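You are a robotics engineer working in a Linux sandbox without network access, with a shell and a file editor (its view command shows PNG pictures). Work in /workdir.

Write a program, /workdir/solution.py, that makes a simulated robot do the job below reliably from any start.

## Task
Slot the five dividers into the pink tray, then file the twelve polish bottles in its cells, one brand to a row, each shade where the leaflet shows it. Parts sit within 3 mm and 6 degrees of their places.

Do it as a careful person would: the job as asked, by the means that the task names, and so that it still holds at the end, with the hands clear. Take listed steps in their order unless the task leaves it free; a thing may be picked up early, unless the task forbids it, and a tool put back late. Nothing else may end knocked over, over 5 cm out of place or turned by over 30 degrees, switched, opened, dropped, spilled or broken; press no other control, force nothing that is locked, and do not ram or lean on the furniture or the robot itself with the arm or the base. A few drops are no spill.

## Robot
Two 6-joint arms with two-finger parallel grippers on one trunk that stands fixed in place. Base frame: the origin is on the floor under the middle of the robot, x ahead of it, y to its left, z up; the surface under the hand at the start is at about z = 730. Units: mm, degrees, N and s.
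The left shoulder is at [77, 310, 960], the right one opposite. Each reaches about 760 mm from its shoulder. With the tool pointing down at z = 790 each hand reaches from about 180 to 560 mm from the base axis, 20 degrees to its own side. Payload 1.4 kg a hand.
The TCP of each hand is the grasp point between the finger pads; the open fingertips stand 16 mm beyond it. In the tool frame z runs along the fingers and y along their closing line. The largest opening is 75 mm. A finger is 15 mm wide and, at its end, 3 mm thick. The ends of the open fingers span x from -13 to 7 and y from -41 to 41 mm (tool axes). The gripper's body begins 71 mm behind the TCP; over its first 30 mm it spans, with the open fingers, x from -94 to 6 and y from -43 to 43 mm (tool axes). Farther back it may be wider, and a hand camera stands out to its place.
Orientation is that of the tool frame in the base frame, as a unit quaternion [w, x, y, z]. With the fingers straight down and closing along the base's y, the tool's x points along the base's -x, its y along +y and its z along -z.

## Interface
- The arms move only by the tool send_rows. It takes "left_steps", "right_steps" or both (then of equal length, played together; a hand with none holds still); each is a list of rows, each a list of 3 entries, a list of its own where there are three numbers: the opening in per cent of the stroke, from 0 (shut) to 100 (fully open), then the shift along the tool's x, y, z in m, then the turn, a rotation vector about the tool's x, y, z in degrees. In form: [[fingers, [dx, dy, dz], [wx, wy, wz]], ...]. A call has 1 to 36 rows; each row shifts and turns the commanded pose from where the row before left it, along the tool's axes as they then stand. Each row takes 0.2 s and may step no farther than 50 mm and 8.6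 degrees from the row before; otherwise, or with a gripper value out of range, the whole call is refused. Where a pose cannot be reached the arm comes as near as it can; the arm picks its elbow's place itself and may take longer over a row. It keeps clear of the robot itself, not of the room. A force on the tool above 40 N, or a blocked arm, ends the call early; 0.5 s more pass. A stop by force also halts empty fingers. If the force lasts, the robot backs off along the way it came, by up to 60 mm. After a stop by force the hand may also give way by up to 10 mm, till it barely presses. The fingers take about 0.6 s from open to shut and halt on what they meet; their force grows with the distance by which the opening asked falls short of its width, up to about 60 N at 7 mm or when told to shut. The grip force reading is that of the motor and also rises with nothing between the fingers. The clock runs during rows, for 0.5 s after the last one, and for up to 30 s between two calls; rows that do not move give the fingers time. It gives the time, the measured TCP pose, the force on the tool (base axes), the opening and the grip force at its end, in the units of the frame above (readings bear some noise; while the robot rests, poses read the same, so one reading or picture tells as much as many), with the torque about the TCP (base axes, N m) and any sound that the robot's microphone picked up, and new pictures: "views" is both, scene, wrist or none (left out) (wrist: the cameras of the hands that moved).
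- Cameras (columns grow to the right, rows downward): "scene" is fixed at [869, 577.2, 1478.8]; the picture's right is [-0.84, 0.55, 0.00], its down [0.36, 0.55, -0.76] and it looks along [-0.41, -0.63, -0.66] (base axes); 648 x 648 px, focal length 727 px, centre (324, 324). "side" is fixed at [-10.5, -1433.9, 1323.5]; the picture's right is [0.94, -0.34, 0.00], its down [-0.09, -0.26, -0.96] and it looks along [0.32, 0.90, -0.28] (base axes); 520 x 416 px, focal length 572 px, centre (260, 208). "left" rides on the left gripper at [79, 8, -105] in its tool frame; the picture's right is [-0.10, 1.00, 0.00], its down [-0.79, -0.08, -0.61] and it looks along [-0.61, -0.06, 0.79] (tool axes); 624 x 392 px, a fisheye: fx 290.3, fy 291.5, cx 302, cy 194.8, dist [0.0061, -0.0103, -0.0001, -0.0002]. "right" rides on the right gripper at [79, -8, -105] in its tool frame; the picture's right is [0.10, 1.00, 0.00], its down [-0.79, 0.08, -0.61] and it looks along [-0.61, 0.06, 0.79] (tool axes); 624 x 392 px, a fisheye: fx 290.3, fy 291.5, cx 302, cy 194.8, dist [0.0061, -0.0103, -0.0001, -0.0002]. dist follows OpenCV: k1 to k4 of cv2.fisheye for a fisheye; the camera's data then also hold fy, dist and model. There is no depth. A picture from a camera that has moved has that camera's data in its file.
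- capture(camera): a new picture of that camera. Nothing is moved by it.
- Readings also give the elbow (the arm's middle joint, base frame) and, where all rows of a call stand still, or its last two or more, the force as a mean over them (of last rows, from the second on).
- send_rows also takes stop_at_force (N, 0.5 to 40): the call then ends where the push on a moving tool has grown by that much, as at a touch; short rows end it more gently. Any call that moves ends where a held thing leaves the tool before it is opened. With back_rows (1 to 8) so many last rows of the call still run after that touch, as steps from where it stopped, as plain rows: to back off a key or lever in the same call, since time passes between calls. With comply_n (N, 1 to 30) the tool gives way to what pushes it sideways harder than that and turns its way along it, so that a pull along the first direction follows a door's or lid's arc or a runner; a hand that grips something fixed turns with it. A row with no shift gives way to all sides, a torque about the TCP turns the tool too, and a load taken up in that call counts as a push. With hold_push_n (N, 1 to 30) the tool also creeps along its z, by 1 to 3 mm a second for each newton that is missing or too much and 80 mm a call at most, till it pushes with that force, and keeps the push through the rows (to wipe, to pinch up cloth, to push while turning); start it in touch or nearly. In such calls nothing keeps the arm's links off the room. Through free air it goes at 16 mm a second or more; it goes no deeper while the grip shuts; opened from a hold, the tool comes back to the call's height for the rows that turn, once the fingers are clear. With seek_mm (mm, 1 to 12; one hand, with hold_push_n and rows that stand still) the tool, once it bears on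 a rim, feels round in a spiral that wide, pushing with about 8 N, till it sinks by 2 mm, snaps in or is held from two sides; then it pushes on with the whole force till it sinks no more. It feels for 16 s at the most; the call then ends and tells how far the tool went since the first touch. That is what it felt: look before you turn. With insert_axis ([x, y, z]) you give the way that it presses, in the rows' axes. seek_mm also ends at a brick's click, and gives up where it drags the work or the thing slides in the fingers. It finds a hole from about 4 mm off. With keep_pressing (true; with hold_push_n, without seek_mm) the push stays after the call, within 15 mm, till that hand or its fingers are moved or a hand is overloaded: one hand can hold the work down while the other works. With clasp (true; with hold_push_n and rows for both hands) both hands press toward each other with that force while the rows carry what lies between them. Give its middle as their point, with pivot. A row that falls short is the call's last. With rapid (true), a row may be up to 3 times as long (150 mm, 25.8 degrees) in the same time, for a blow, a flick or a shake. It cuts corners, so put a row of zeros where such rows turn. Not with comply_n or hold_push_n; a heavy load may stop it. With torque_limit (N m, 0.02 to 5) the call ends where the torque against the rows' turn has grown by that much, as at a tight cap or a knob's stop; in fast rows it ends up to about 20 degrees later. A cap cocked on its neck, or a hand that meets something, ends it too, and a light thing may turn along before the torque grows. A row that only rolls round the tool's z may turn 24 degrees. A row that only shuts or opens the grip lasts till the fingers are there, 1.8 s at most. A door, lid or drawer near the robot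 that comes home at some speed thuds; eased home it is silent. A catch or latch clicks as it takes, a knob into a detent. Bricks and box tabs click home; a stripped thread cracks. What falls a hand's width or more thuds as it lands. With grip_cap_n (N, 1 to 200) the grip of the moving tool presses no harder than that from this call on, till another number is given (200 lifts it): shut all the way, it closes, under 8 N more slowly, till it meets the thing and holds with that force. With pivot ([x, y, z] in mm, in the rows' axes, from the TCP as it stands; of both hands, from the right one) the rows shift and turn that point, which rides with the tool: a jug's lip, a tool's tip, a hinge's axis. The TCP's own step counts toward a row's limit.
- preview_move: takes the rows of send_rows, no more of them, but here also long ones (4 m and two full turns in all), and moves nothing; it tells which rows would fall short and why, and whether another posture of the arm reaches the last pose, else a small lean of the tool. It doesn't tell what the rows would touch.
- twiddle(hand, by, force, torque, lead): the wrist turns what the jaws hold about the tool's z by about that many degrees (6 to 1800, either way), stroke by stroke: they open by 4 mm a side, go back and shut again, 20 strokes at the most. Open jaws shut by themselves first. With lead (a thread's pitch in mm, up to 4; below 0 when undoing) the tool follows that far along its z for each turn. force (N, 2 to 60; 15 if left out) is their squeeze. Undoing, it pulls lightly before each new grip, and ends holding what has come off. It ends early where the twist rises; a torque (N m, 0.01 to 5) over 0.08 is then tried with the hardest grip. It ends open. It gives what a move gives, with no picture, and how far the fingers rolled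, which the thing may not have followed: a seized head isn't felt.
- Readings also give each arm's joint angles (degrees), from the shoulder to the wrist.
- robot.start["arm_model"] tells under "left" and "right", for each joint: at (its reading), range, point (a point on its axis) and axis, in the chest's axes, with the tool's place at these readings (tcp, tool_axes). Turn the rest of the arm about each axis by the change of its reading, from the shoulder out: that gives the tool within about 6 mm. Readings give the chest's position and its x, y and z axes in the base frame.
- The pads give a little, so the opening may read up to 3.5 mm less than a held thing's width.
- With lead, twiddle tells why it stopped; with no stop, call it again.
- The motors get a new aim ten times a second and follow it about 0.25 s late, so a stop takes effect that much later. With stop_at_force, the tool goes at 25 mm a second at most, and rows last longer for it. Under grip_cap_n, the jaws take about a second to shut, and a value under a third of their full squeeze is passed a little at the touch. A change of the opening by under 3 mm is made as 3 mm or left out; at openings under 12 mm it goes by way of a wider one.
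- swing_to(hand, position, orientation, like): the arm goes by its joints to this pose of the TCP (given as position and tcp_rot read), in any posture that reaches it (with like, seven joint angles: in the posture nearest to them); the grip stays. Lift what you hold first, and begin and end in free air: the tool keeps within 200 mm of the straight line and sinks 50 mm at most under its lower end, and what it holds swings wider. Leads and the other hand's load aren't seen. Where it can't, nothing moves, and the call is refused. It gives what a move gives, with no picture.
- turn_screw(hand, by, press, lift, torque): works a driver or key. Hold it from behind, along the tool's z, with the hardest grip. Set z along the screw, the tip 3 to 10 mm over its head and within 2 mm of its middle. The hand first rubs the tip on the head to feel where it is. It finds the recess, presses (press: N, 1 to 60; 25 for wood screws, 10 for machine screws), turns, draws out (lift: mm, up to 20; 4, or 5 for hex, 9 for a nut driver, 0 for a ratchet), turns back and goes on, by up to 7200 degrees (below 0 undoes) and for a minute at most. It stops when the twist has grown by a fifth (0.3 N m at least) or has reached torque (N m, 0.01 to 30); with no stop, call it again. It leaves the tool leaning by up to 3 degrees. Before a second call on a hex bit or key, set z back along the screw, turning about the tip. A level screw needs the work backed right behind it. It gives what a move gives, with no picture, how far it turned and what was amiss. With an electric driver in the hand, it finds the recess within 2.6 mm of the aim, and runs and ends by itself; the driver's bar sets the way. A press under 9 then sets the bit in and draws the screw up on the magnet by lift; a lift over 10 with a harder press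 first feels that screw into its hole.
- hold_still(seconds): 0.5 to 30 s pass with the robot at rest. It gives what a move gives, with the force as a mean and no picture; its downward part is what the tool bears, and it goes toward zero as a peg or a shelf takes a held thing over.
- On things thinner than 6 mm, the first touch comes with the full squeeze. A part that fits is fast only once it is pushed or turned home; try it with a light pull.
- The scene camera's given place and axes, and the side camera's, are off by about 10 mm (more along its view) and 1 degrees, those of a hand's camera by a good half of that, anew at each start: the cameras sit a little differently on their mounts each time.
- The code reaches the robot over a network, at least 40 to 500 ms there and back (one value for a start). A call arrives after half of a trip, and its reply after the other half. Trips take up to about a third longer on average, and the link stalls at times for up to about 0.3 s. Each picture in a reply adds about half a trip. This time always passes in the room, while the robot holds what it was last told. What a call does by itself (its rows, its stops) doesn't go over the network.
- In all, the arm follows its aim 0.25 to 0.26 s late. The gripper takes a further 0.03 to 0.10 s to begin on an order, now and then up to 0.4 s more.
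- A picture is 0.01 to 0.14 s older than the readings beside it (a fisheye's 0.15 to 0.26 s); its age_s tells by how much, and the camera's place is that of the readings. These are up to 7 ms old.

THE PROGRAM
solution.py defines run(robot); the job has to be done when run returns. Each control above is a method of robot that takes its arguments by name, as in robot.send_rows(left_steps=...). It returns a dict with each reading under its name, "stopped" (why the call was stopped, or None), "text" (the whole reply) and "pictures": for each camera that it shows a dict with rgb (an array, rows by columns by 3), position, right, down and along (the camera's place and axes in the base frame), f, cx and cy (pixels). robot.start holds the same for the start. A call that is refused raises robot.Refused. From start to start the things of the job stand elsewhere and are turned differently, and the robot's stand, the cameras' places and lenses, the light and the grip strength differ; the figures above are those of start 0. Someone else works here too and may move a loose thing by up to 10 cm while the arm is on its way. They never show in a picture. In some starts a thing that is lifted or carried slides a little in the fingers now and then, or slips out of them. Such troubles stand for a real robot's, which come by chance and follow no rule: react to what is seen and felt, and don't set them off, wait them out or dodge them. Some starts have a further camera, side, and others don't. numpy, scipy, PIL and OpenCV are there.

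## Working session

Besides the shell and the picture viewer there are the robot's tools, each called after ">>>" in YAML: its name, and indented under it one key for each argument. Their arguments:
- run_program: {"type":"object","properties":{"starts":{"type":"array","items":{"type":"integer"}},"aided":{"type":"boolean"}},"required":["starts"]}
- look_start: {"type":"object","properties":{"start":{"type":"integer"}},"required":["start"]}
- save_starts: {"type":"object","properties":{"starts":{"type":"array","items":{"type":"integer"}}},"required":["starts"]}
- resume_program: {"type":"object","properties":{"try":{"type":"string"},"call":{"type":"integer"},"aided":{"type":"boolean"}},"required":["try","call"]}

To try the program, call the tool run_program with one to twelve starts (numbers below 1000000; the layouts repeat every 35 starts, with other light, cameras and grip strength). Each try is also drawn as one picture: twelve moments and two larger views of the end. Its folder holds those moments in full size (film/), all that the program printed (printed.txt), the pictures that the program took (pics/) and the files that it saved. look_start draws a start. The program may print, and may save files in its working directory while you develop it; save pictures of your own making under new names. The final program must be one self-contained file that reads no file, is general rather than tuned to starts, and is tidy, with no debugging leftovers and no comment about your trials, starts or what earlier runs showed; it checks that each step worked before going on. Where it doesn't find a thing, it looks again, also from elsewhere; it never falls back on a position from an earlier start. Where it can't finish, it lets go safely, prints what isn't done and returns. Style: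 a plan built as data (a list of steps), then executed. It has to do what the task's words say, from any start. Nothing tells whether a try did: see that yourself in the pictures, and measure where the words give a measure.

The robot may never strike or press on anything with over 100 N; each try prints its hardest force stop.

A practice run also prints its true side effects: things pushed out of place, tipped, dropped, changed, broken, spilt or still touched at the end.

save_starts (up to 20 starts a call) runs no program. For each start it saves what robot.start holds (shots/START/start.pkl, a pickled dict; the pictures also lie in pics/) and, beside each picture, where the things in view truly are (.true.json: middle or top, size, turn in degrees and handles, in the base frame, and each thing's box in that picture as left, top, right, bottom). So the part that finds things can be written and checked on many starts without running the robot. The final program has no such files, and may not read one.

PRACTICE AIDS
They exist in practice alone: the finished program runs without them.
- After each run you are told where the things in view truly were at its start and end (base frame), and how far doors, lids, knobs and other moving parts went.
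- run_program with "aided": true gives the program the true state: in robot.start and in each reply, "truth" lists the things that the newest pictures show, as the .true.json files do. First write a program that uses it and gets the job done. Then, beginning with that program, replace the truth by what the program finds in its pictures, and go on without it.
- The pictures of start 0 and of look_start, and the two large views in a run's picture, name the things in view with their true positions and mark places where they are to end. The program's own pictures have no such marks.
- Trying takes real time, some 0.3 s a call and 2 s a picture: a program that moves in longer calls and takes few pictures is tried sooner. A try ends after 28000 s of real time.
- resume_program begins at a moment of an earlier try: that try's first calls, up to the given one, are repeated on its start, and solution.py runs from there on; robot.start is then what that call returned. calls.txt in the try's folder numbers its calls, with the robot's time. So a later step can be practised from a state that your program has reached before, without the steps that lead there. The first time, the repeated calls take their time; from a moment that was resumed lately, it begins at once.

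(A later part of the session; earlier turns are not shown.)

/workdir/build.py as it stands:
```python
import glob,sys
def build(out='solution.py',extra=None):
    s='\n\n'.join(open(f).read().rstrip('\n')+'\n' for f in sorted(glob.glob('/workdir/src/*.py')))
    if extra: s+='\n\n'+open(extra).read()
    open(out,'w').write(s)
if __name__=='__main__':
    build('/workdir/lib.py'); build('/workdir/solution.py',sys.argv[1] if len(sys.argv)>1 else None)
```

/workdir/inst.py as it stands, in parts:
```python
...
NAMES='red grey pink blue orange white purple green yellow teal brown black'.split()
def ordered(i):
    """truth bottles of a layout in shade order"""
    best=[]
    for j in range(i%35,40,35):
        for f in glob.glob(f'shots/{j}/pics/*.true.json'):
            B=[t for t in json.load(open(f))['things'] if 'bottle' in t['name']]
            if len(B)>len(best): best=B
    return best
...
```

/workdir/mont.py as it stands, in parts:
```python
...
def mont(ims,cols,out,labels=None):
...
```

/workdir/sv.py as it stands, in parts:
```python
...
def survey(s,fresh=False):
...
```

```bash
cd /workdir && cat src/i_divider.py src/j_bottle.py src/k_leaflet.py src/m_space.py
```

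```text
# ---------------------------------------------------------------- dividers

PITCH = 41.0


class Divider:
    """A white plate that stands on its edge, its length along its x."""
    HEIGHT, THICKNESS, NOTCH = 26.0, 2.0, 6.0
    turns, width, opening, squeeze = (0, 180), THICKNESS, 14.0, 200

    def __init__(self, length, notches=()):
        self.length = length
        self.solids = [Solid.upright((length / 2, self.THICKNESS / 2), 0, self.HEIGHT)]
        ends = np.sort(np.r_[-length / 2, length / 2, [x + side * self.NOTCH / 2 for x in notches for side in (-1, 1)]])
        top = ends[:, None] * X + self.HEIGHT * Z
        self.outline = Outline.join([Outline.line(a, b, Y, 'ridge', 2.5) for a, b in zip(top[::2], top[1::2])]
                                    + [Outline.line(p - 0.4 * Y, p + 0.4 * Y, (-1) ** k * X, 'end', 0.25, 0.1)
                                       for k, p in enumerate(top)])

    def grips(self):
        """Tool poses on the top edge from which the hand's camera sees the near end, and their costs."""
        from_end, azimuth, tilt = grid([58, 50, 42, 34], [0, 180], np.arange(-20, 46, 5)).T
        pads = (from_end - self.length / 2)[:, None] * heading(azimuth) + (self.HEIGHT - 7) * Z
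        return hand_pose(pads, azimuth, tilt) @ shift(-9 * Z), (58 - from_end) / 8 + np.abs(tilt - 5) / 15

    def match_edges(self, view, pose, reach):
        lines = Profiles(view, self.outline.placed(pose), max(reach, 2))
        white = lines.colours.min(-1)
        nearest = max(view.scale_at(point) for point in apply(pose, self.outline.points[::8]))
        half = int(np.clip(round(0.9 * self.THICKNESS * nearest), 2, 6))
        rising = lines.at(white, 2 - half) - lines.at(white, -2 - half)
        falling = lines.at(white, half - 2) - lines.at(white, half + 2)
        ridge = np.sqrt(np.maximum(rising, 0) * np.maximum(falling, 0))
        pale = lines.at(white > 0.75 * lines.colours.max(-1), 0)
        score = np.where((self.outline.kinds == 'ridge')[:, None], ridge * pale, lines.rise(white))
        found, pixels = lines.best(score, 12)
        return self.outline.points[found], pixels[found], lines.normals[found], view.shows(lines.pixels).sum()


LONG, SHORT = Divider(160.0, (-PITCH, 0, PITCH)), Divider(119.0)


def find_dividers(views, board, shapes):
    """Poses of standing dividers of these shapes, from the white ridges that the views agree on."""
    steps = np.arange(-330.0, 331)
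    plane = board @ shift(Divider.HEIGHT * Z)
    points = grid(steps, steps, [0])
    total, weight = np.zeros((2, len(steps), len(steps)), np.float32)
    for view in views:
        ridges = cv2.morphologyEx((view.rgb * view.gain).min(-1), cv2.MORPH_TOPHAT, np.ones((7, 7), np.uint8))
        pixels = view.project(apply(plane, points)).reshape(len(steps), -1, 2)
        total += view.shows(pixels) * np.minimum(view.lookup(ridges, pixels), 50)
        weight += view.shows(pixels)
    evidence = total / (weight + 0.3) * (box_distance(points, np.eye(4), BOARD_HALF) < -3).reshape(weight.shape)
    found = []
    for shape in shapes:
        best, length = (15, None), int(shape.length)
        for yaw in np.arange(0, 180, 2.0):
            rotation = cv2.getRotationMatrix2D((330, 330), -yaw, 1)
            turned = cv2.blur(cv2.warpAffine(evidence, rotation, evidence.shape), (2, 1))
            on, longer = (cv2.blur(turned, (1, n)) for n in (length, length + 30))
            beyond = (longer * (length + 30) - on * length) / 30
            score = on - beyond / 2 - np.maximum(np.roll(on, 7, 1), np.roll(on, -7, 1))
            if score.max() > best[0]:
                best = (score.max(), plane @ turn(2, yaw) @ shift(points[score.argmax()] - shape.HEIGHT * Z))
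        found.append(best[1])
        if best[1] is not None:
            evidence.ravel()[box_distance(apply(plane, points), best[1], np.array([length / 2, 0])) < 6] = 0
    return found
# ----------------------------------------------------------------- bottles


def perceived(colours):
    """Lab values of colours, with lightness counting half."""
    flat = np.float32(np.clip(colours, 0, 255) / 255).reshape(-1, 1, 3)
    return cv2.cvtColor(flat, cv2.COLOR_RGB2Lab).reshape(np.shape(colours)) * np.float32([0.5, 1, 1])


PALETTE = perceived(grid(*[np.arange(4, 256, 8)] * 3))


def palette_index(colours):
    levels = np.clip(colours, 0, 255).astype(np.int32) >> 3
    return levels[..., 0] << 10 | levels[..., 1] << 5 | levels[..., 2]


def tone(colour, lights, wood=(0,), glare=(0,), tolerance=7.0):
    """For each palette entry, its likeness to a colour in several lights, with mirrored wood and glare on it."""
    light, wood, glare = grid(lights, wood, glare).T[..., None]
    looks = perceived((light * np.array(colour) + wood * WOOD_COLOUR) * (1 - glare) + 235 * glare)
    apart = np.min([np.square(PALETTE - look).sum(1) for look in looks], 0)
    return np.float32(1 / (1 + apart / (2 * tolerance ** 2)) ** 2)


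GROUND = np.max([tone(WOOD_COLOUR, (0.7, 0.85, 1, 1.15, 1.3), tolerance=4), tone(MAT_COLOUR, (0.7, 0.85, 1, 1.2), tolerance=3),
                 tone((235, 230, 225), (0.7, 0.85, 1, 1.1), tolerance=4), tone((235, 65, 155), (0.5, 0.7, 0.9, 1.1))], 0)


def hull_points(profile, squareness=2.0, depth=1.0):
    """Points round a convex body, from its half widths at several heights and the shape of its section."""
    circle = heading(np.arange(4, 360, 9.0))[:, :2]
    section = circle / np.linalg.norm(circle, squareness, axis=1, keepdims=True) * [1, depth]
    return np.vstack([np.c_[half * section, np.full(len(section), z)] for z, half in profile])


def silhouettes(parts, eye, spacing=2.0):
    """The edges of stacked convex parts that can be seen from the eye; glass hides nothing."""
    sight = unit(40 * Z - eye)
    across = unit(np.cross(sight, X if abs(sight[2]) > 0.7 else Z))
    axes = np.stack([across, np.cross(sight, across), sight], 1)

    def flat(points):
        seen = (points - eye) @ axes
        return seen[:, :2] / seen[:, 2:] * np.linalg.norm(40 * Z - eye)

    lines, covers = [], []
    for kind in sorted(parts, key=lambda kind: abs(np.clip(eye[2], *parts[kind][[0, -1], 2]) - eye[2]) - (kind == 'glass')):
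        order = cv2.convexHull(np.float32(flat(parts[kind])), returnPoints=False).ravel()
        loop = parts[kind][np.r_[order, order[0]]]
        corners = flat(loop)
        sides = np.diff(corners, axis=0)
        run = np.r_[0, np.cumsum(np.linalg.norm(sides, axis=1))]
        at = np.linspace(0, run[-1], int(run[-1] / spacing), endpoint=False)
        points = np.stack([np.interp(at, run, loop[:, k]) for k in range(3)], 1)
        line = Outline(points, unit(np.roll(points, -1, 0) - np.roll(points, 1, 0)), unit(points.mean(0) - points),
                       np.full(len(points), kind))
        for normals, limits in covers:
            line = line.only((flat(line.points) @ normals.T - limits).max(1, initial=-1) > 1)
        lines.append(line)
        if kind != 'glass':
            normals = unit(sides[:, ::-1] * [1, -1])
            covers.append((normals, (normals * corners[:-1]).sum(1)))
    return Outline.join(lines)


class Brand:
    """The make of a bottle: its size, the white ring on its top, its parts, and the colours of cap and collar."""

    def __init__(self, size, turns, ring, parts, tones):
        self.half, self.height = np.array(size[:2]) / 2, size[2]
        self.turns, self.parts, self.tones = turns, parts, tones
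        self.neck, self.width = parts['cap'][0, 2], 2 * parts['cap'][0, 0]
        circle = heading(np.arange(0, 360, 18.0))
        self.ring = Outline(ring[0] * circle + ring[1] * Z, np.cross(Z, circle), -circle, np.full(len(circle), 'ring'))


BLACK_TONE = tone((22, 18, 15), (0.6, 1, 1.6), glare=(0, 0.1))
SILVER = Brand((33, 31, 80), (0, 180), (8.1, 79.4), {
    'glass': hull_points([(0, 15.4), (2, 16.3), (20, 16), (32, 15.3), (39, 13.5), (43, 10)], 5, 0.93),
    'liquid': hull_points([(7.8, 10.5), (20, 13.1), (30, 14.1), (36, 13.7), (43.6, 9.3)], 2.65, 0.94),
    'collar': hull_points([(44.8, 10), (48.5, 10)]),
    'cap': hull_points([(48.5, 9), (79.3, 9)])}, {'collar': BLACK_TONE})
BLACK = Brand((29, 29, 84), range(0, 360, 15), (7, 84), {
    'liquid': hull_points([(5.2, 10.5), (14, 10.9), (24, 10.5), (34, 10), (39.4, 6.3)]),
    'collar': hull_points([(40, 8.7), (44, 8.7)]),
    'cap': hull_points([(44, 8.4), (83.5, 8.4)])}, {'collar': tone((50, 110, 110), (0.6, 1, 1.3)), 'cap': BLACK_TONE})
GOLD = Brand((26, 26, 72), range(0, 360, 90), (7, 72), {
    'glass': hull_points([(0, 12.3), (2, 12.9), (33, 12.9), (36, 12), (38.5, 8)], 7),
    'liquid': hull_points([(7.6, 6.5), (20, 9.5), (28, 10.1), (32, 10.1), (36, 7)], 4),
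    'cap': hull_points([(38.6, 8.5), (71.5, 8.5)])}, {'cap': tone((150, 95, 30), (0.6, 0.8, 1, 1.25, 1.5), glare=(0, 0.15))})


class Bottle:
    """One shade of a brand."""

    def __init__(self, brand, colour):
        self.brand, self.printed = brand, perceived(0.8 * np.array(colour) + 15)
        self.tones = dict(brand.tones, liquid=tone(colour, (0.35, 0.5, 0.7), (0.03, 0.2), (0, 0.15)),
                          ring=tone(colour, (0.8, 1.05), glare=(0, 0.2, 0.4, 0.55)))

    def outline(self, eye, spacing):
        outline = silhouettes({kind: part for kind, part in self.brand.parts.items() if kind != 'glass'}, eye, spacing)
        if unit(eye - self.brand.height * Z)[2] < 0.25:
            return outline
        return Outline.join([outline.only(outline.points[:, 2] < self.brand.height - 2), self.brand.ring])

    def match_edges(self, view, pose, reach):
        outline = self.outline(apply(inverse(pose), view.eye), max(2.0, 2.5 / view.scale_at(pose[:3, 3])))
        lines = Profiles(view, outline.placed(pose), max(reach, 1.5))
        index, looks = palette_index(lines.colours), perceived(lines.colours)
        like = np.full(index.shape, 0.2, np.float32)
        for kind, likeness in self.tones.items():
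            like[outline.kinds == kind] = likeness[index[outline.kinds == kind]]
        inside, outside = np.maximum(lines.at(like, 3), lines.at(like, 5)), lines.at(like, -4)
        step = np.linalg.norm(lines.rise(looks), axis=-1) * np.sqrt(inside) * (inside >= outside)
        white = lines.colours.min(-1)
        ridge = 0.2 * (lines.at(white, 0) - np.maximum(lines.at(white, -4), lines.at(white, 4))) * np.sqrt(lines.at(like, 6))
        found, pixels = lines.best(np.where((outline.kinds == 'ring')[:, None], ridge, step), 3.5)
        return outline.points[found], pixels[found], lines.normals[found], view.shows(lines.pixels).sum()


BOTTLES = {'red': Bottle(SILVER, (215, 35, 25)), 'grey': Bottle(SILVER, (150, 175, 190)),
           'pink': Bottle(SILVER, (240, 125, 175)), 'blue': Bottle(SILVER, (20, 50, 175)),
           'orange': Bottle(BLACK, (235, 100, 25)), 'white': Bottle(BLACK, (225, 222, 220)),
           'purple': Bottle(BLACK, (90, 30, 150)), 'green': Bottle(BLACK, (40, 150, 55)),
           'yellow': Bottle(GOLD, (230, 195, 30)), 'teal': Bottle(GOLD, (15, 135, 145)),
           'brown': Bottle(GOLD, (85, 40, 25)), 'black': Bottle(GOLD, (28, 26, 28))}
# ----------------------------------------------------------------- leaflet


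class Leaflet:
    """The sheet on its easel. Its frame lies in the sheet, at the middle of its foot, with x up the page."""
    LEAN, HALF_WIDTH, HEIGHT = 60.0, 210.0, 297.0
    PLAN, PLAN_HALF, PLAN_PITCH = np.array([64.1, -151.6, 0]), np.array([34.4, 45.6]), 22.2
    FOOT = turn(1, -LEAN) @ shift(6.5 * X)
    solids = [block([0, -HALF_WIDTH, -8], [HEIGHT, HALF_WIDTH, 0]),
              block([25, -HALF_WIDTH, 0], [170, HALF_WIDTH, 35]).placed(inverse(FOOT))]

    def __init__(self):
        foot = [np.array([0, side * self.HALF_WIDTH, 0]) for side in (-1, 1)]
        self.outline = Outline.join(
            [Outline.line(*foot, X, 'sheet', 6), *(Outline.line(p, p + 60 * X, -unit(p), 'sheet') for p in foot)]
            + [Outline.line(*(self.PLAN + corner(self.PLAN_HALF, j, 0) for j in (k, k + 1)), FACES[k], 'plan', 3) for k in range(4)])

    def match_edges(self, view, pose, reach):
        lines = Profiles(view, self.outline.placed(pose), max(reach, 2))
        paper = (lines.colours.min(-1) > 0.72 * lines.colours.max(-1)) & (lines.colours[..., 0] > 0.93 * lines.colours[..., 1])
        contrast = np.where((self.outline.kinds == 'plan')[:, None], lines.colours[..., 1], lines.colours[..., 0])
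        found, pixels = lines.best(lines.rise(contrast) * lines.at(paper, 5) * ~lines.at(paper, -4), 20)
        return self.outline.points[found], pixels[found], lines.normals[found], view.shows(lines.pixels).sum()

    def find(self, views, board):
        """The sheet's pose, from its two rows of four pink pictures, or None."""
        up, across = np.array([50, 65, 80, 100, 125, 170, 185, 200]), np.arange(-420, 421, 6.0)
        points, along = grid(up, across, [0]), np.arange(-204, 205, 6.0)
        pictures = (np.abs(wrap(along - 50, 100.5)) < 40) & (np.abs(up - 125) > 30)[:, None]
        pattern = np.float32(pictures - pictures.mean())
        votes = []
        for view in views:
            red, blue = tints(view.rgb * view.gain)
            votes.append(np.float32(((red > 0.22) & (blue > 0.03)) - 0.4) * view.clear)
        best = (0, None)
        for x, yaw in grid(np.arange(180, 340, 7), np.arange(-12, 13, 3)):
            plane = board @ flat_pose(x, 0, MAT_TOP - BOARD_TOP, yaw) @ self.FOOT
            flat = sum(view.lookup(vote, view.project(apply(plane, points))) for view, vote in zip(views, votes))
            score = cv2.matchTemplate(flat.reshape(len(up), -1), pattern, cv2.TM_CCORR)[0]
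            if score.max() > best[0]:
                best = (score.max(), plane @ shift((across[score.argmax()] - along[0]) * Y))
        if best[1] is None:
            return None
        pose, match = refine(self, best[1], views, (10, 10, 1, 0.2, 0.7, 3), (12, 8, 5, 3, 2), best[1] @ inverse(self.FOOT))
        return pose if match.share > 0.3 else None

    def read(self, views, pose):
        """The shades' names by rows from the back and from left to right, or None where they aren't plain."""
        cells = self.PLAN + grid([1, 0, -1], [1.5, 0.5, -0.5, -1.5], [0]) * self.PLAN_PITCH
        spots = cells[:, None] + grid([-1.5, 0, 1.5], [-1.5, 0, 1.5], [0])
        margin = self.PLAN + grid([-42, 46], np.linspace(-40, 40, 9), [0])
        costs = []
        for view in views:
            own, match = refine(self, pose, [view], (2, 2, 0.5, 0.1, 0.1, 0.3), (3, 2))
            pixels, around = view.project(apply(own, spots.reshape(-1, 3))), view.project(apply(own, margin))
            if match.found > 40 and view.shows(around).mean() > 0.5 and view.scale_at(apply(pose, self.PLAN)) > 0.55:
                paper = np.median(view.colours(around)[view.shows(around)], 0)
                looks = perceived(np.median(view.colours(pixels).reshape(len(cells), -1, 3), 1) * 235 / paper)
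                cost = np.array([np.linalg.norm(looks - bottle.printed, axis=1) for bottle in BOTTLES.values()]).T
                costs.append(np.where(view.shows(pixels).reshape(len(cells), -1).all(1)[:, None], np.minimum(cost, 30), 30))
        if not costs:
            return None
        cost = np.mean(costs, 0) / 2 + np.min(costs, 0) / 2
        rows = [[name for name, bottle in BOTTLES.items() if bottle.brand is brand] for brand in (SILVER, BLACK, GOLD)]
        column = {name: k for k, name in enumerate(BOTTLES)}

        def row_cost(row, names):
            return sum(cost[4 * row + k, column[name]] for k, name in enumerate(names))

        orders = [[min(itertools.permutations(names), key=lambda order: row_cost(row, order)) for row, names in enumerate(brands)]
                  for brands in itertools.permutations(rows)]
        best = min(orders, key=lambda order: sum(row_cost(*row) for row in enumerate(order)))
        self.debug = (cost, max(row_cost(*row) for row in enumerate(best)))
        return best if max(row_cost(*row) for row in enumerate(best)) < 4 * 22 else None


LEAFLET = Leaflet()
# ---------------------------------------------------------------- planning

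SAFE_LOW, SAFE_HIGH = JOINT_LOW + [3, 3, 22, 3, 3, 3], JOINT_HIGH - 3
HOVER = 36.0
TRAVEL_ROOM = 14.0


def strain(q):
    """Cost of joint angles near their limits, infinite beyond them."""
    slack = np.minimum(q - SAFE_LOW, SAFE_HIGH - q)
    cost = (np.exp(-np.maximum(slack, 0) / [6, 6, 16, 6, 6, 6]) * [2, 2, 4, 2, 2, 2]).sum(-1)
    return np.where(slack.min(-1) < 0, np.inf, cost)


def raised(T, height):
    return shift(height * Z) @ T


def room(arm, q, width, solids, load=()):
    """Least distance from the solids of an arm at joint angles q (n, 6), with balls that it carries."""
    frames, tool = links(arm.side, q), arm.pose_at(q)
    correction = tool @ inverse(frames[-1])
    balls = [carried(correction @ frames[k], balls) for k, balls in LINK_BALLS.items()]
    balls.append(carried(tool, np.vstack([hand_balls(arm.side, width), *load])))
    return clearance(np.concatenate(balls, 1), solids)


def route(arm, goal, width, solids, load=()):
    """Joint angles to pass through on a free way to the goal, or None."""
    ends = np.array([arm.link, goal])
    end_points, end_room = forward(arm.side, ends)[:, :3, 3], room(arm, ends, width, solids, load)
    free = {}

    def is_free(a, b):
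        key = (a.tobytes(), b.tobytes())
        if key not in free:
            q = np.linspace(a, b, int(np.abs(b - a).max() / 1.5) + 2)
            apart = np.linalg.norm(forward(arm.side, q)[:, None, :3, 3] - end_points, axis=-1)
            needed = np.minimum((end_room - 2 + 0.1 * apart).min(1), TRAVEL_ROOM)
            free[key] = all((room(arm, q[k::3], width, solids, load) >= needed[k::3]).all() for k in range(min(3, len(q))))
        return free[key]

    def detours(q):
        pose = forward(arm.side, q)
        inward = -heading(bearing(pose[:3, 3] - shoulder(arm.side)))
        up, back = grid([0, 25, 55, 90, 140], [0, 25, 60, 120]).T[:, 1:, None]
        joints = backward(arm.side, shift(up * Z + back * inward) @ pose)
        return [q, *joints[np.isfinite(strain(joints))]]

    ways = [(ends[0], a, b, ends[1]) for a in detours(ends[0]) for b in detours(ends[1])]
    lengths = np.linalg.norm(np.diff(forward(arm.side, np.array(ways))[..., :3, 3], axis=1), axis=-1).sum(1)
    for k in np.argsort(lengths):
        start, a, b, end = ways[k]
        if is_free(start, a) and is_free(b, end) and is_free(a, b):
            return [q for before, q in zip(ways[k], ways[k][1:]) if np.any(q != before)]
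    return None


def rest_joints(arm):
    outward = -45 * arm.side
    return backward(arm.side, hand_pose(shoulder(arm.side) + 290 * heading(outward) + 20 * Z, outward))


def vantages(arm, point, azimuth, distance, tilt, solids):
    """Joint angles at which the hand's camera has a point in clear view, those nearest the wishes first."""
    swing, lean, farther = grid(np.arange(-90, 91, 15), np.arange(-20, 61, 10), [0, 40, 80, 140]).T
    poses = hand_pose(0 * X, azimuth + swing, lean)
    sight = arm.mount[:3, 3] + (distance + farther)[:, None] * unit([-0.38, 0, 1])
    q = arm.joints_for(shift(point - np.einsum('nij,nj->ni', poses[:, :3, :3], sight)) @ poses)
    cost = strain(q) + np.abs(swing) / 20 + np.abs(lean - tilt) / 12 + farther / 30
    q = q[np.argsort(cost)[:np.isfinite(cost).sum()]]
    return q[room(arm, q, STROKE, solids) > TRAVEL_ROOM] if len(q) else q


@dataclass
class Move:
    """How a thing gets somewhere: by which arm, with the tool where in its frame, and to which pose."""
    arm: Arm
    grip: np.ndarray
    target: np.ndarray
    cost: float


def station_costs(arm, tools, width, solids, wanted):
    """Cost of working at each tool pose and of hovering over it; only the wanted ones are examined."""
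    q = arm.joints_for(np.stack([tools, raised(tools, HOVER)]))
    cost = np.where(wanted, strain(q).mean(0), np.inf)
    for batch in np.array_split(np.flatnonzero(np.isfinite(cost)), 1 + np.isfinite(cost).sum() // 200):
        if len(batch):
            least = np.minimum(*(room(arm, level[batch], width, solids) for level in q))
            cost[batch] += np.where(least < 1.5, np.inf, 8 * np.exp(-least / 4))
    return cost


def choose_move(arms, thing, targets, solids):
    """The easiest way to carry a thing to one of the targets, or None."""
    grips, grip_costs = thing.shape.grips()
    moves = []
    for arm in arms:
        picks = grip_costs + station_costs(arm, thing.pose @ grips, thing.shape.opening, solids, True)
        for target in targets:
            costs = picks + station_costs(arm, target @ grips, thing.shape.opening, solids, np.isfinite(picks))
            moves.append(Move(arm, grips[costs.argmin()], target, costs.min()))
    best = min(moves, key=lambda move: move.cost)
    return best if np.isfinite(best.cost) else None
```

```bash
cd /workdir && cat x_survey.py x_div.py sv.py inst.py t42.py rec.py dbg.py mont.py; ls runs runs/018_start0 cache
```

```text
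import sys;sys.path.insert(0,'/workdir')
import pickle
from rec import Rec
np.set_printoptions(precision=1,suppress=True,linewidth=200)
SURVEY=(((-60,-190),10,360,5),((-70,-70),75,290,5),((170,-230),-10,330,15),((140,-30),45,300,15),((290,-90),0,320,30))
def run(robot):
    robot=Rec(robot);F=open('log.txt','w')
    def log(*a): print(robot.n,*a,file=F,flush=True)
    tb=Table(robot);arms=[Arm(robot,h) for h in SIDES]
    for a in sorted(arms,key=lambda a:-a.side*a.pose[1,3]): a.jump(rest_joints(a))
    sv=tb.capture('scene');log(tb.locate(sv),sv.match)
    S=STAND+[block([0,-900,600],[1200,900,830]),block([230,-900,0],[900,900,300]).placed(tb.board)]
    V=[];Q=[]
    for a in arms:
        raw=[]
        for (x,y),az,dist,t in SURVEY:
            q=vantages(a,apply(tb.board,np.array([x,y*a.side,20.])),az*a.side,dist,t,S)
            if not len(q): log('none',x,y);continue
            r=route(a,q[0],STROKE,S)
            if r is None: log('no route',x,y);continue
            a.follow(a.swing(r));raw.append((tb.capture(a.name),a.link))
        a.mount=fit_mount([v for v,q in raw],a.mount)
        for v,q in raw: V.append(tb.place_by_hand(v,a,q));v.h=a.name;v.q=q;log('survey',v.placed,v.match,difference(v.tool,forward(a.side,q)),difference(tb.tray,tb.board)[[0,1,5]])
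        a.follow(a.swing(route(a,rest_joints(a),STROKE,S)))
import sys;sys.path.insert(0,'/workdir')
from rec import Rec
np.set_printoptions(precision=1,suppress=True,linewidth=200)
def run(robot):
    robot=Rec(robot);F=open('log.txt','w')
    def log(*a): print(robot.n,*a,file=F,flush=True)
    tb=Table(robot);arms=[Arm(robot,h) for h in SIDES];tb.locate(View(robot.start['pictures']['scene']))
    V=[]
    park={a:backward(a.side,hand_pose([260,-420*a.side,960],0)) for a in arms}
    for a in arms:
        raw=[]
        for p,az,t in(([-150,-230*a.side,240],15*a.side,10),([-100,-120*a.side,190],35*a.side,5),([-190,-60*a.side,170],80*a.side,5)):
            a.follow(a.swing([backward(a.side,hand_pose(apply(tb.board,np.array(p,float)),az,t))]));raw.append((tb.capture(a.name),a.link))
        a.mount=fit_mount([v for v,q in raw],a.mount)
        for v,q in raw: V.append(tb.place_by_hand(v,a,q));log('survey',v.placed,v.match,difference(v.tool,forward(a.side,q)))
        a.follow(a.swing([park[a]]))
    shapes=[LONG]*2+[SHORT]*3
    D=[Thing('d',s,p) for s,p in zip(shapes,find_dividers(V,tb.board,shapes))]
    for d in D: d.pose=refine(d.shape,d.pose,V,STANDING,(5,3,2))[0]
    o=np.array(min(t['centre'] for t in robot.start['truth'] if t['name']=='long divider'))
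    off=tb.board[:3,3]-[o[0]+125,o[1]-85,736]
    fixed=[Solid(shift([500,0,630]),np.array([600,900,100.])),Solid(tb.board@shift(-5*Z),np.r_[BOARD_HALF,5])]+[Solid.upright((18,18),730,822,18,np.array(t['centre'][:2])+off[:2]) for t in robot.start['truth'] if 'bottle' in t['name']]
    slots=[flat_pose(x,0,3,90) for x in(20.5,-20.5)]+[flat_pose(0,y,3,0) for y in(0,41,-41)]
    def look(a,tag):
        p=a.pose;v=tb.look(a);log(tag,'jump',difference(v.tool,p),'%.2f %.2f'%(v.match['board'].share,v.match['tray'].share),'tray',difference(tb.tray,tb.board)[[0,1,5]],'F',np.array(a.last[a.name+'_wrist_force']));return v
    Arm.last=None
    rd=Arm.read
    def read(s,r): rd(s,r);s.last=r
    Arm.read=read
    prev=None
    for d,slot in zip(D,slots):
        S=fixed+tray_solids(tb.tray)+[s for e in D if e is not d for s in e.solids]
        m=choose_move(arms,d,[tb.tray@slot@turn(2,k) for k in(0,180)],S)
        if m is None: print('no move');continue
        a=m.arm;slot=inverse(tb.tray)@m.target
        if prev not in(None,a): prev.follow(prev.swing(route(prev,park[prev],14,S)))
        prev=a
        log('MOVE',a.name,m.cost,m.grip[:3,3],m.grip[:3,2],a.joints_for(m.target@m.grip))
        def rel(T,G): return difference(inverse(G)@T,np.eye(4))
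        goal=raised(d.pose@m.grip,HOVER)
        a.follow(a.swing(route(a,a.joints_for(goal),14,S+d.solids)),14);log('hover err',rel(a.pose,goal))
        v=look(a,'hover');p,mt=refine(d.shape,d.pose,[v],STANDING,(4,2,1));log('refined',rel(p,d.pose),mt);d.pose=p
        a.follow(a.line(d.pose@m.grip,8));log('grasp err',rel(a.pose,d.pose@m.grip))
        v=look(a,'grasp');log('grasp err seen',rel(v.tool,d.pose@m.grip))
        a.send([a.q]*4,0);log('width',a.width,a.last[a.name+'_finger_force'])
        v=look(a,'closed');p,mt=refine(d.shape,d.pose,[v],(2,2,.05,.02,.02,1),(3,1.5,1));log('after closing',rel(p,d.pose),mt);hold=inverse(v.tool)@p;log('hold',rel(hold,inverse(m.grip)))
        def inhand(tag):
            nonlocal hold
            v=look(a,tag);p,mt=refine(d.shape,v.tool@hold,[v],(3,1.5,.05,.02,.02,1),(3,1.5,1));h=inverse(v.tool)@p;log('  in hand change',rel(h,hold),mt);hold=h;return p
        a.follow(a.line(raised(a.pose,HOVER),8));inhand('lifted')
        load=[carried(hold,s.balls()) for s in d.shape.solids]
        aim=lambda h:raised(tb.tray@slot,h)@inverse(hold)
        a.follow(a.swing(route(a,a.joints_for(aim(46)),2,S,load)));p=inhand('over');log('  ERR',rel(p,raised(tb.tray@slot,46)))
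        for k in range(4):
            a.follow(a.line(aim(29),3));log('  read err',rel(a.pose@hold,raised(tb.tray@slot,29)));p=inhand('near');e=rel(p,raised(tb.tray@slot,29));log('  ERR',e)
            if abs(e[0])<.7 and abs(e[1])+abs(np.radians(e[5]))*d.shape.length/2<1.1 or k==3: break
            a.follow(a.line(aim(44),8))
        for h in(19,-2):
            a.follow(a.line(aim(h),3));p=inhand('down');log('  ERR',h,rel(p,tb.tray@slot))
        a.send([a.q]*3,14);a.follow(a.line(raised(a.pose,HOVER),8))
        v=look(a,'after');d.pose,mt=refine(d.shape,tb.tray@slot,[v],(3,3,3,.1,2,2),(4,2,1));log('RESULT',rel(d.pose,tb.tray@slot),mt)
        print(a.name,k,e,rel(p,tb.tray@slot))
    a.follow(a.swing(route(a,park[a],14,S)))
import pickle,glob,os
from lib import *
from rec import calls
from tr import truth
class Rb:
    def __init__(s,st): s.start=st
def have(): return sorted({int(p.split('start')[1]) for p in glob.glob('runs/01[789]_start*') if os.path.exists(p+'/calls.pkl')})
def survey(s,fresh=False):
    f=f'cache/sv{s}.pkl'
    if fresh or not os.path.exists(f):
        os.makedirs('cache',exist_ok=True)
        C=calls(sorted(glob.glob(f'runs/01[789]_start{s}/calls.pkl'))[-1]);st=next(C)[2];A={h:Arm(Rb(st),h) for h in SIDES};tb=Table(None);raw={h:[] for h in SIDES};V=[]
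        for n,kw,r in C:
            if n=='capture':
                c=kw['camera'];v=View(r['pictures'][c])
                if c=='scene': tb.locate(v);v.h='scene';scene=v
                else: raw[c].append((v,A[c].link.copy()))
            else:
                for h in SIDES:
                    if h+'_steps' in kw or kw.get('hand')==h: A[h].read(r)
        for h,a in A.items():
            a.mount=fit_mount([v for v,q in raw[h]],a.mount)
            for v,q in raw[h]: tb.place_by_hand(v,a,q);v.h=h;V.append(v)
            a.robot=None
        pickle.dump((tb,V+[scene],list(A.values())),open(f,'wb'))
    tb,V,A=pickle.load(open(f,'rb'))
    T=truth(s%35);o=np.array(min(t['centre'] for t in T if t['name']=='long divider'))
    M=tb.board@inverse(shift([o[0]+125,o[1]-85,BOARD_TOP]))
    for t in T: t['c']=apply(M,np.array(t['centre']));t['y']=t['yaw']+bearing(M[:3,0])
    return tb,V,A,T
if __name__=='__main__':
    for s in have():
        tb,V,A,T=survey(s,True);print(s,' '.join('%s%.2f/%.2f'%('' if getattr(v,'placed',1) else '!',v.match['board'].share,v.match['tray'].share) for v in V),tb.board[:2,3].round(),bearing(tb.board[:3,0]).round(1))
from sv import *
import json
NAMES='red grey pink blue orange white purple green yellow teal brown black'.split()
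def ordered(i):
    """truth bottles of a layout in shade order"""
    best=[]
    for j in range(i%35,40,35):
        for f in glob.glob(f'shots/{j}/pics/*.true.json'):
            B=[t for t in json.load(open(f))['things'] if 'bottle' in t['name']]
            if len(B)>len(best): best=B
    return best
def instances():
    """(session, shade, truth, base point, yaw, views)"""
    out=[]
    for s,(tb,V,T) in pickle.load(open('cache/sess.pkl','rb')).items():
        B=ordered(s);assert len(B)==11,s
        for n,t in zip(NAMES,B): out.append((s,n,t,np.array(t['centre']),t['yaw'],V))
    for s in have():
        tb,V,A,T=survey(s);B=ordered(s)
        if len(B)<11: print('short',s,len(B));continue
        for n,t in zip(NAMES,B):
            u=min(T,key=lambda u:np.linalg.norm(np.array(u['centre'])-t['centre']));out.append((s,n,t,u['c'],u['y'],V))
    return out
from inst import *
np.set_printoptions(precision=1,suppress=True,linewidth=200)
I={}
for s,n,t,c,y,V in instances():
    if t['tilt']>2 or t['size'][2]==84 or s<100: continue
    T=flat_pose(*(c-t['size'][2]/2*Z),y);B=BOTTLES[n]
    W=[v for v in V if np.linalg.norm(v.eye-c)<250 and v.shows(v.project(apply(T,grid([-10,10],[-10,10],[10,80])))).all()]
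    if len(W)<2: continue
    T=refine(B,T,W,(3,3,.05,.02,.02,.02),(2,1.2))[0]
    I[s,n]=[(refine(B,T,[v],(.7,.7,.05,.02,.02,.02),(1.5,1))[0],v) for v in W]
def energy(parts,T,v,sm=5):
    o=silhouettes(parts,apply(inverse(T),v.eye),1.5);out=[]
    o=o.only(np.isin(o.kinds,('glass','liquid')));L=Profiles(v,o.placed(T),1);c=cv2.blur(perceived(L.colours),(1,sm))
    g=np.linalg.norm(L.rise(c,1)+L.rise(c,2),axis=-1)/2;r=np.linalg.norm(L.at(c,0)-(L.at(c,3)+L.at(c,-3))/2,axis=-1)
    e=np.sqrt(g**2+r**2);return o,e,L.shown[:,2],g,r
if __name__=='__main__':
  for br in(SILVER,GOLD):
    # offset profile of glass energy
    acc={}
    for (s,n),L in I.items():
        if BOTTLES[n].brand is not br: continue
        for T,v in L:
            o=silhouettes(br.parts,apply(inverse(T),v.eye),1.5);o=o.only(o.kinds=='glass');eye=apply(inverse(T),v.eye)
            n3=unit(np.cross(o.along,o.points-eye));n3*=np.sign((n3*o.inward).sum(1))[:,None];offs=np.arange(-3,3.01,.25)
            c=cv2.blur(perceived(v.colours(v.project(apply(T,o.points[:,None]+offs[:,None]*n3[:,None])))),(1,5));g=np.linalg.norm(c[:,4:]-c[:,:-4],axis=-1);r=np.linalg.norm(c[:,2:-2]-(c[:,4:]+c[:,:-4])/2,axis=-1);e=np.hypot(g,2*r);e=e/(e+3)
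            ang=np.abs(wrap(bearing(o.points),180))
            for k,m in(('bot x',(o.points[:,2]<3)&(ang<25)),('bot c',(o.points[:,2]<3)&(abs(ang-43)<8)),('bot y',(o.points[:,2]<3)&(ang>65)),('low',(o.points[:,2]>5)&(o.points[:,2]<17)),('mid x',(o.points[:,2]>17)&(o.points[:,2]<33)&(ang<35)),('mid c',(o.points[:,2]>17)&(o.points[:,2]<33)&(abs(ang-43)<8)),('mid y',(o.points[:,2]>17)&(o.points[:,2]<33)&(ang>55)),('top',o.points[:,2]>33)): acc.setdefault(k,[]).extend(e[m])
    print('off  ',offs[2:-2]*10)
    for k,e in acc.items(): print(k,len(e),(np.mean(e,0)*100).round().astype(int) if len(e) else '')
import pickle,cv2,numpy as np
class Rec:
    """records every call; pictures as png-coded bytes"""
    def __init__(s,robot):
        s.r=robot;s.start=robot.start;s.Refused=robot.Refused;s.f=open('calls.pkl','wb');s.n=0;s.put('start',{},s.start)
    def put(s,name,kw,r):
        r=dict(r);r['pictures']={k:dict(p,rgb=cv2.imencode('.png',p['rgb'])[1]) for k,p in (r.get('pictures') or {}).items()}
        pickle.dump((name,kw,r),s.f);s.f.flush();s.last=r
    def __getattr__(s,name):
        def call(**kw):
            r=getattr(s.r,name)(**kw);s.n+=1;s.put(name,kw,r)
            if r.get('stopped') or 'out of reach' in r['text']: print('CALL',s.n,r.get('stopped'),r['text'][-200:] if not r.get('stopped') else '')
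            return r
        return call
def calls(path):
    f=open(path,'rb')
    while True:
        try: name,kw,r=pickle.load(f)
        except EOFError: return
        for p in r['pictures'].values(): p['rgb']=cv2.imdecode(p['rgb'],1)
        yield name,kw,r
import cv2,numpy as np
from mont import mont
def canvas(v,k=2): return cv2.resize(np.ascontiguousarray(v.rgb[...,::-1]),None,fx=k,fy=k,interpolation=cv2.INTER_CUBIC)
def dots(im,px,col,k=2,r=1):
    for p in np.asarray(px).reshape(-1,2):
        if np.all(np.abs(p)<3000): cv2.circle(im,tuple(np.round(((p+.5)*k-.5)*16).astype(int).tolist()),int(r*16),col,-1,cv2.LINE_AA,4)
    return im
import cv2,sys,numpy as np
def mont(ims,cols,out,labels=None):
    h=max(i.shape[0] for i in ims); w=max(i.shape[1] for i in ims)
    rows=(len(ims)+cols-1)//cols
    M=np.zeros((rows*h,cols*w,3),np.uint8)
    for k,i in enumerate(ims):
        i=i.copy()
        if i.ndim==2: i=cv2.cvtColor(i,cv2.COLOR_GRAY2BGR)
        if labels: cv2.putText(i,str(labels[k]),(3,14),0,0.5,(0,255,255),1,cv2.LINE_AA)
        M[(k//cols)*h:(k//cols)*h+i.shape[0],(k%cols)*w:(k%cols)*w+i.shape[1]]=i
    cv2.imwrite(out,M)
cache:
P.pkl
leaf.pkl
sess.pkl
sv0.pkl
sv1.pkl
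sv10.pkl
sv12.pkl
sv13.pkl
sv19.pkl
sv2.pkl
sv20.pkl
sv21.pkl
sv27.pkl
sv3.pkl
sv5.pkl
sv6.pkl
sv7.pkl
x.pkl
yaw.pkl

runs:
003_start4
004_start0
005_start2
006_start15
007_start15
007_start26
008_start101
008_start102
008_start105
008_start109
008_start110
008_start111
008_start117
008_start124
009_start0
009_start2
009_start24
009_start4
010_start2
010_start24
010_start4
011_start24
011_start4
012_start4
013_start4
014_start24
014_start4
015_start24
015_start4
015_start7
016_start2
017_start2
017_start6
018_start0
018_start1
018_start10
018_start12
018_start13
018_start19
018_start20
018_start21
018_start27
018_start3
018_start5
018_start7

runs/018_start0:
calls.pkl
calls.txt
film
film.png
log.txt
pics
printed.txt
solution.py
```

View /workdir/start0/pics/000_scene.png

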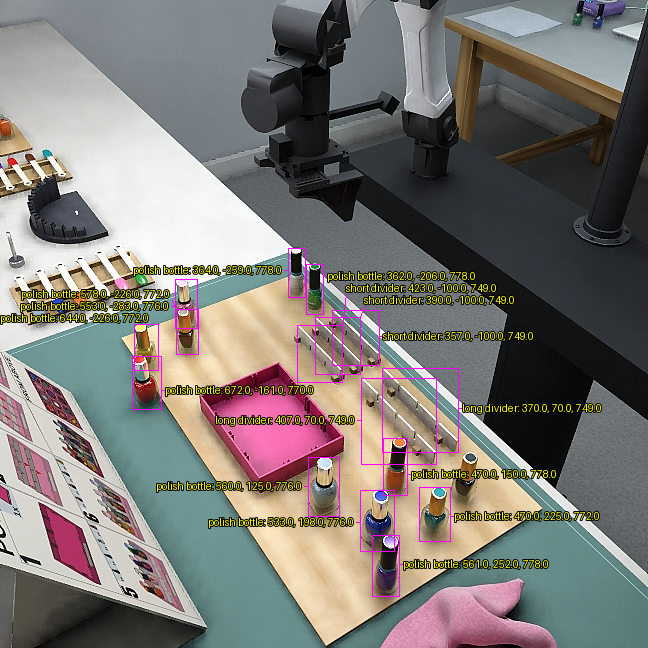

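```bash
cd /workdir && python3 build.py x_survey.py && cat > t47.py <<'E'
from inst import *
from mont import mont
import sys
s=int(sys.argv[1]);tb,V,A,T=survey(s)
mont([cv2.resize(np.uint8(np.clip(v.rgb*v.gain,0,255))[...,::-1],None,fx=.8,fy=.8,interpolation=cv2.INTER_AREA) for v in V[:10]],3,'v/a.png')
for i in range(35):
    B=ordered(i);print(i,len(B),[(n,round(t['tilt']),np.round(t['centre']).astype(int).tolist()) for n,t in zip(NAMES,B) if t['tilt']>2])
E
python3 t47.py 20
```

```text
0 11 []
1 11 [('red', 91, [727, -210, 745]), ('grey', 91, [704, -39, 745]), ('white', 94, [448, -357, 742])]
2 11 [('grey', 91, [577, 307, 746]), ('yellow', 90, [576, -105, 743]), ('brown', 90, [564, -63, 743])]
3 11 [('grey', 91, [570, -62, 745])]
4 11 [('green', 94, [491, -411, 742]), ('yellow', 90, [615, -322, 743])]
5 11 [('grey', 91, [666, 58, 745]), ('pink', 91, [658, -203, 745])]
6 11 [('yellow', 90, [751, -220, 743])]
7 11 [('yellow', 90, [704, -219, 743])]
8 11 [('white', 94, [327, -359, 742]), ('green', 94, [483, -369, 742])]
9 11 [('green', 94, [580, -310, 742]), ('yellow', 90, [602, -148, 743])]
10 11 [('red', 91, [727, -221, 746])]
11 11 [('pink', 91, [625, -83, 746]), ('yellow', 90, [606, -54, 743])]
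12 11 [('red', 91, [720, -154, 746]), ('pink', 91, [729, -247, 746]), ('brown', 90, [707, -285, 743])]
13 11 [('brown', 90, [711, -194, 743])]
14 11 [('red', 91, [667, -354, 745]), ('grey', 91, [656, -74, 745])]
15 11 []
16 11 [('green', 94, [516, -267, 742])]
17 11 [('white', 94, [350, -414, 742])]
18 11 []
19 11 [('green', 94, [668, -202, 742]), ('yellow', 69, [645, -112, 755])]
20 11 [('grey', 87, [611, 155, 749])]
21 11 [('pink', 91, [700, -41, 745])]
22 11 []
23 11 [('white', 94, [417, -217, 742])]
24 11 []
25 11 [('yellow', 90, [615, -179, 743])]
26 11 []
27 11 [('pink', 10, [678, -237, 773])]
28 11 []
29 11 [('grey', 84, [661, 69, 750]), ('yellow', 90, [659, -76, 743])]
30 11 [('pink', 66, [714, -183, 760])]
31 11 []
32 11 [('red', 88, [659, -170, 748]), ('grey', 91, [663, 99, 746])]
33 11 [('pink', 91, [630, -223, 746]), ('yellow', 90, [591, -174, 743])]
34 11 []
```

>>> run_program:
  starts: [29,30,32]

```text
start 29: the program ran to its end; ended at 65 s after 25 calls; force stops 0; side effects: none; picture: runs/019_start29/film.png
truly, at the start (base frame, mm): long divider middle [320.0, 220.0, 749.0], turned -90.0 degrees; long divider middle [357.0, 220.0, 749.0], turned -90.0 degrees; short divider middle [307.0, 50.0, 749.0], turned -90.0 degrees; short divider middle [340.0, 50.0, 749.0], turned -90.0 degrees; short divider middle [373.0, 50.0, 749.0], turned -90.0 degrees; polish bottle middle [579.0, -20.0, 776.0], turned 21.0 degrees; polish bottle middle [661.0, 69.0, 750.0], turned 6.0 degrees; polish bottle middle [510.0, -87.0, 776.0], turned -113.0 degrees; polish bottle middle [535.0, 350.0, 776.0], turned 125.0 degrees; polish bottle middle [472.0, 253.0, 778.0], turned -126.0 degrees; polish bottle middle [328.0, -86.0,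 778.0], turned -28.0 degrees; polish bottle middle [592.0, 327.0, 778.0], turned 10.0 degrees; polish bottle middle [525.0, -212.0, 772.0], turned -172.0 degrees; polish bottle middle [659.0, -76.0, 743.0], turned -150.0 degrees; polish bottle middle [402.0, 358.0, 772.0], turned -69.0 degrees; polish bottle middle [646.0, -39.0, 766.0], turned -137.0 degrees
truly, at the end (base frame, mm): long divider middle [320.0, 220.0, 749.0], turned -90.0 degrees; long divider middle [357.0, 220.0, 749.0], turned -90.0 degrees; short divider middle [307.0, 50.0, 749.0], turned -90.0 degrees; short divider middle [340.0, 50.0, 749.0], turned -90.0 degrees; short divider middle [373.0, 50.0, 749.0], turned -90.0 degrees; polish bottle middle [579.0, -20.0, 776.0], turned 21.0 degrees; polish bottle middle [661.0, 69.0, 750.0], turned 6.0 degrees; polish bottle middle [510.0, -87.0, 776.0], turned -113.0 degrees; polish bottle middle [535.0, 350.0, 776.0], turned 125.0 degrees; polish bottle middle [472.0, 253.0, 778.0], turned -126.0 degrees; polish bottle middle [328.0, -86.0, 778.0], turned -28.0 degrees; polish bottle middle [592.0, 327.0, 778.0], turned 10.0 degrees; polish bottle middle [525.0, -212.0, 772.0], turned -172.0 degrees; polish bottle middle [659.0, -76.0, 743.0], turned -150.0 degrees; polish bottle middle [402.0, 358.0, 772.0], turned -69.0 degrees; polish bottle middle [646.0, -39.0, 766.0], turned -137.0 degrees

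start 30: the program ran to its end; ended at 62 s after 25 calls; force stops 0; side effects: none; picture: runs/019_start30/film.png
truly, at the start (base frame, mm): long divider middle [370.0, 120.0, 749.0], turned -90.0 degrees; long divider middle [407.0, 120.0, 749.0], turned -90.0 degrees; short divider middle [357.0, -50.0, 749.0], turned -90.0 degrees; short divider middle [390.0, -50.0, 749.0], turned -90.0 degrees; short divider middle [423.0, -50.0, 749.0], turned -90.0 degrees; polish bottle middle [572.0, -177.0, 776.0], turned -167.0 degrees; polish bottle middle [363.0, 261.0, 776.0], turned 3.0 degrees; polish bottle middle [714.0, -183.0, 760.0], turned -171.0 degrees; polish bottle middle [545.0, 311.0, 776.0], turned 61.0 degrees; polish bottle middle [525.0, 187.0, 778.0], turned -12.0 degrees; polish bottle middle [477.0, -294.0, 772.0], turned -138.0 degrees; polish bottle middle [613.0, 229.0, 778.0], turned 148.0 degrees; polish bottle middle [342.0, -164.0, 778.0], turned 22.0 degrees; polish bottle middle [603.0, -228.0, 772.0], turned 131.0 degrees; polish bottle middle [470.0, 275.0, 772.0], turned -83.0 degrees; polish bottle middle [680.0, -117.0, 766.0], turned 34.0 degrees
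truly, at the end (base frame, mm): long divider middle [370.0, 120.0, 749.0], turned -90.0 degrees; long divider middle [407.0, 120.0, 749.0], turned -90.0 degrees; short divider middle [357.0, -50.0, 749.0], turned -90.0 degrees; short divider middle [390.0, -50.0, 749.0], turned -90.0 degrees; short divider middle [423.0, -50.0, 749.0], turned -90.0 degrees; polish bottle middle [572.0, -177.0, 776.0], turned -167.0 degrees; polish bottle middle [363.0, 261.0, 776.0], turned 3.0 degrees; polish bottle middle [714.0, -183.0, 760.0], turned -171.0 degrees; polish bottle middle [545.0, 311.0, 776.0], turned 61.0 degrees; polish bottle middle [525.0, 187.0, 778.0], turned -12.0 degrees; polish bottle middle [477.0, -294.0, 772.0], turned -138.0 degrees; polish bottle middle [613.0, 229.0, 778.0], turned 148.0 degrees; polish bottle middle [342.0, -164.0, 778.0], turned 22.0 degrees; polish bottle middle [603.0, -228.0, 772.0], turned 131.0 degrees; polish bottle middle [470.0, 275.0, 772.0], turned -83.0 degrees; polish bottle middle [680.0, -117.0, 766.0], turned 34.0 degrees

start 32: the program ran to its end; ended at 59 s after 25 calls; force stops 0; side effects: none; picture: runs/019_start32/film.png
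truly, at the start (base frame, mm): long divider middle [320.0, 70.0, 749.0], turned -90.0 degrees; long divider middle [357.0, 70.0, 749.0], turned -90.0 degrees; short divider middle [307.0, -100.0, 749.0], turned -90.0 degrees; short divider middle [340.0, -100.0, 749.0], turned -90.0 degrees; short divider middle [373.0, -100.0, 749.0], turned -90.0 degrees; polish bottle middle [659.0, -170.0, 748.0], turned 17.0 degrees; polish bottle middle [663.0, 99.0, 746.0], turned -64.0 degrees; polish bottle middle [543.0, -237.0, 776.0], turned 66.0 degrees; polish bottle middle [418.0, 221.0, 776.0], turned 179.0 degrees; polish bottle middle [395.0, 67.0, 778.0], turned -90.0 degrees; polish bottle middle [336.0, -231.0, 778.0], turned -153.0 degrees; polish bottle middle [427.0, 176.0, 778.0], turned 83.0 degrees; polish bottle middle [623.0, -340.0, 772.0], turned 1.0 degrees; polish bottle middle [598.0, -243.0, 772.0], turned -41.0 degrees; polish bottle middle [578.0, 178.0, 772.0], turned 109.0 degrees; polish bottle middle [486.0, -242.0, 772.0], turned -133.0 degrees
truly, at the end (base frame, mm): long divider middle [320.0, 70.0, 749.0], turned -90.0 degrees; long divider middle [357.0, 70.0, 749.0], turned -90.0 degrees; short divider middle [307.0, -100.0, 749.0], turned -90.0 degrees; short divider middle [340.0, -100.0, 749.0], turned -90.0 degrees; short divider middle [373.0, -100.0, 749.0], turned -90.0 degrees; polish bottle middle [659.0, -170.0, 748.0], turned 17.0 degrees; polish bottle middle [663.0, 99.0, 746.0], turned -64.0 degrees; polish bottle middle [543.0, -237.0, 776.0], turned 66.0 degrees; polish bottle middle [418.0, 221.0, 776.0], turned 179.0 degrees; polish bottle middle [395.0, 67.0, 778.0], turned -90.0 degrees; polish bottle middle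 [336.0, -231.0, 778.0], turned -153.0 degrees; polish bottle middle [427.0, 176.0, 778.0], turned 83.0 degrees; polish bottle middle [623.0, -340.0, 772.0], turned 1.0 degrees; polish bottle middle [598.0, -243.0, 772.0], turned -41.0 degrees; polish bottle middle [578.0, 178.0, 772.0], turned 109.0 degrees; polish bottle middle [486.0, -242.0, 772.0], turned -133.0 degrees
```

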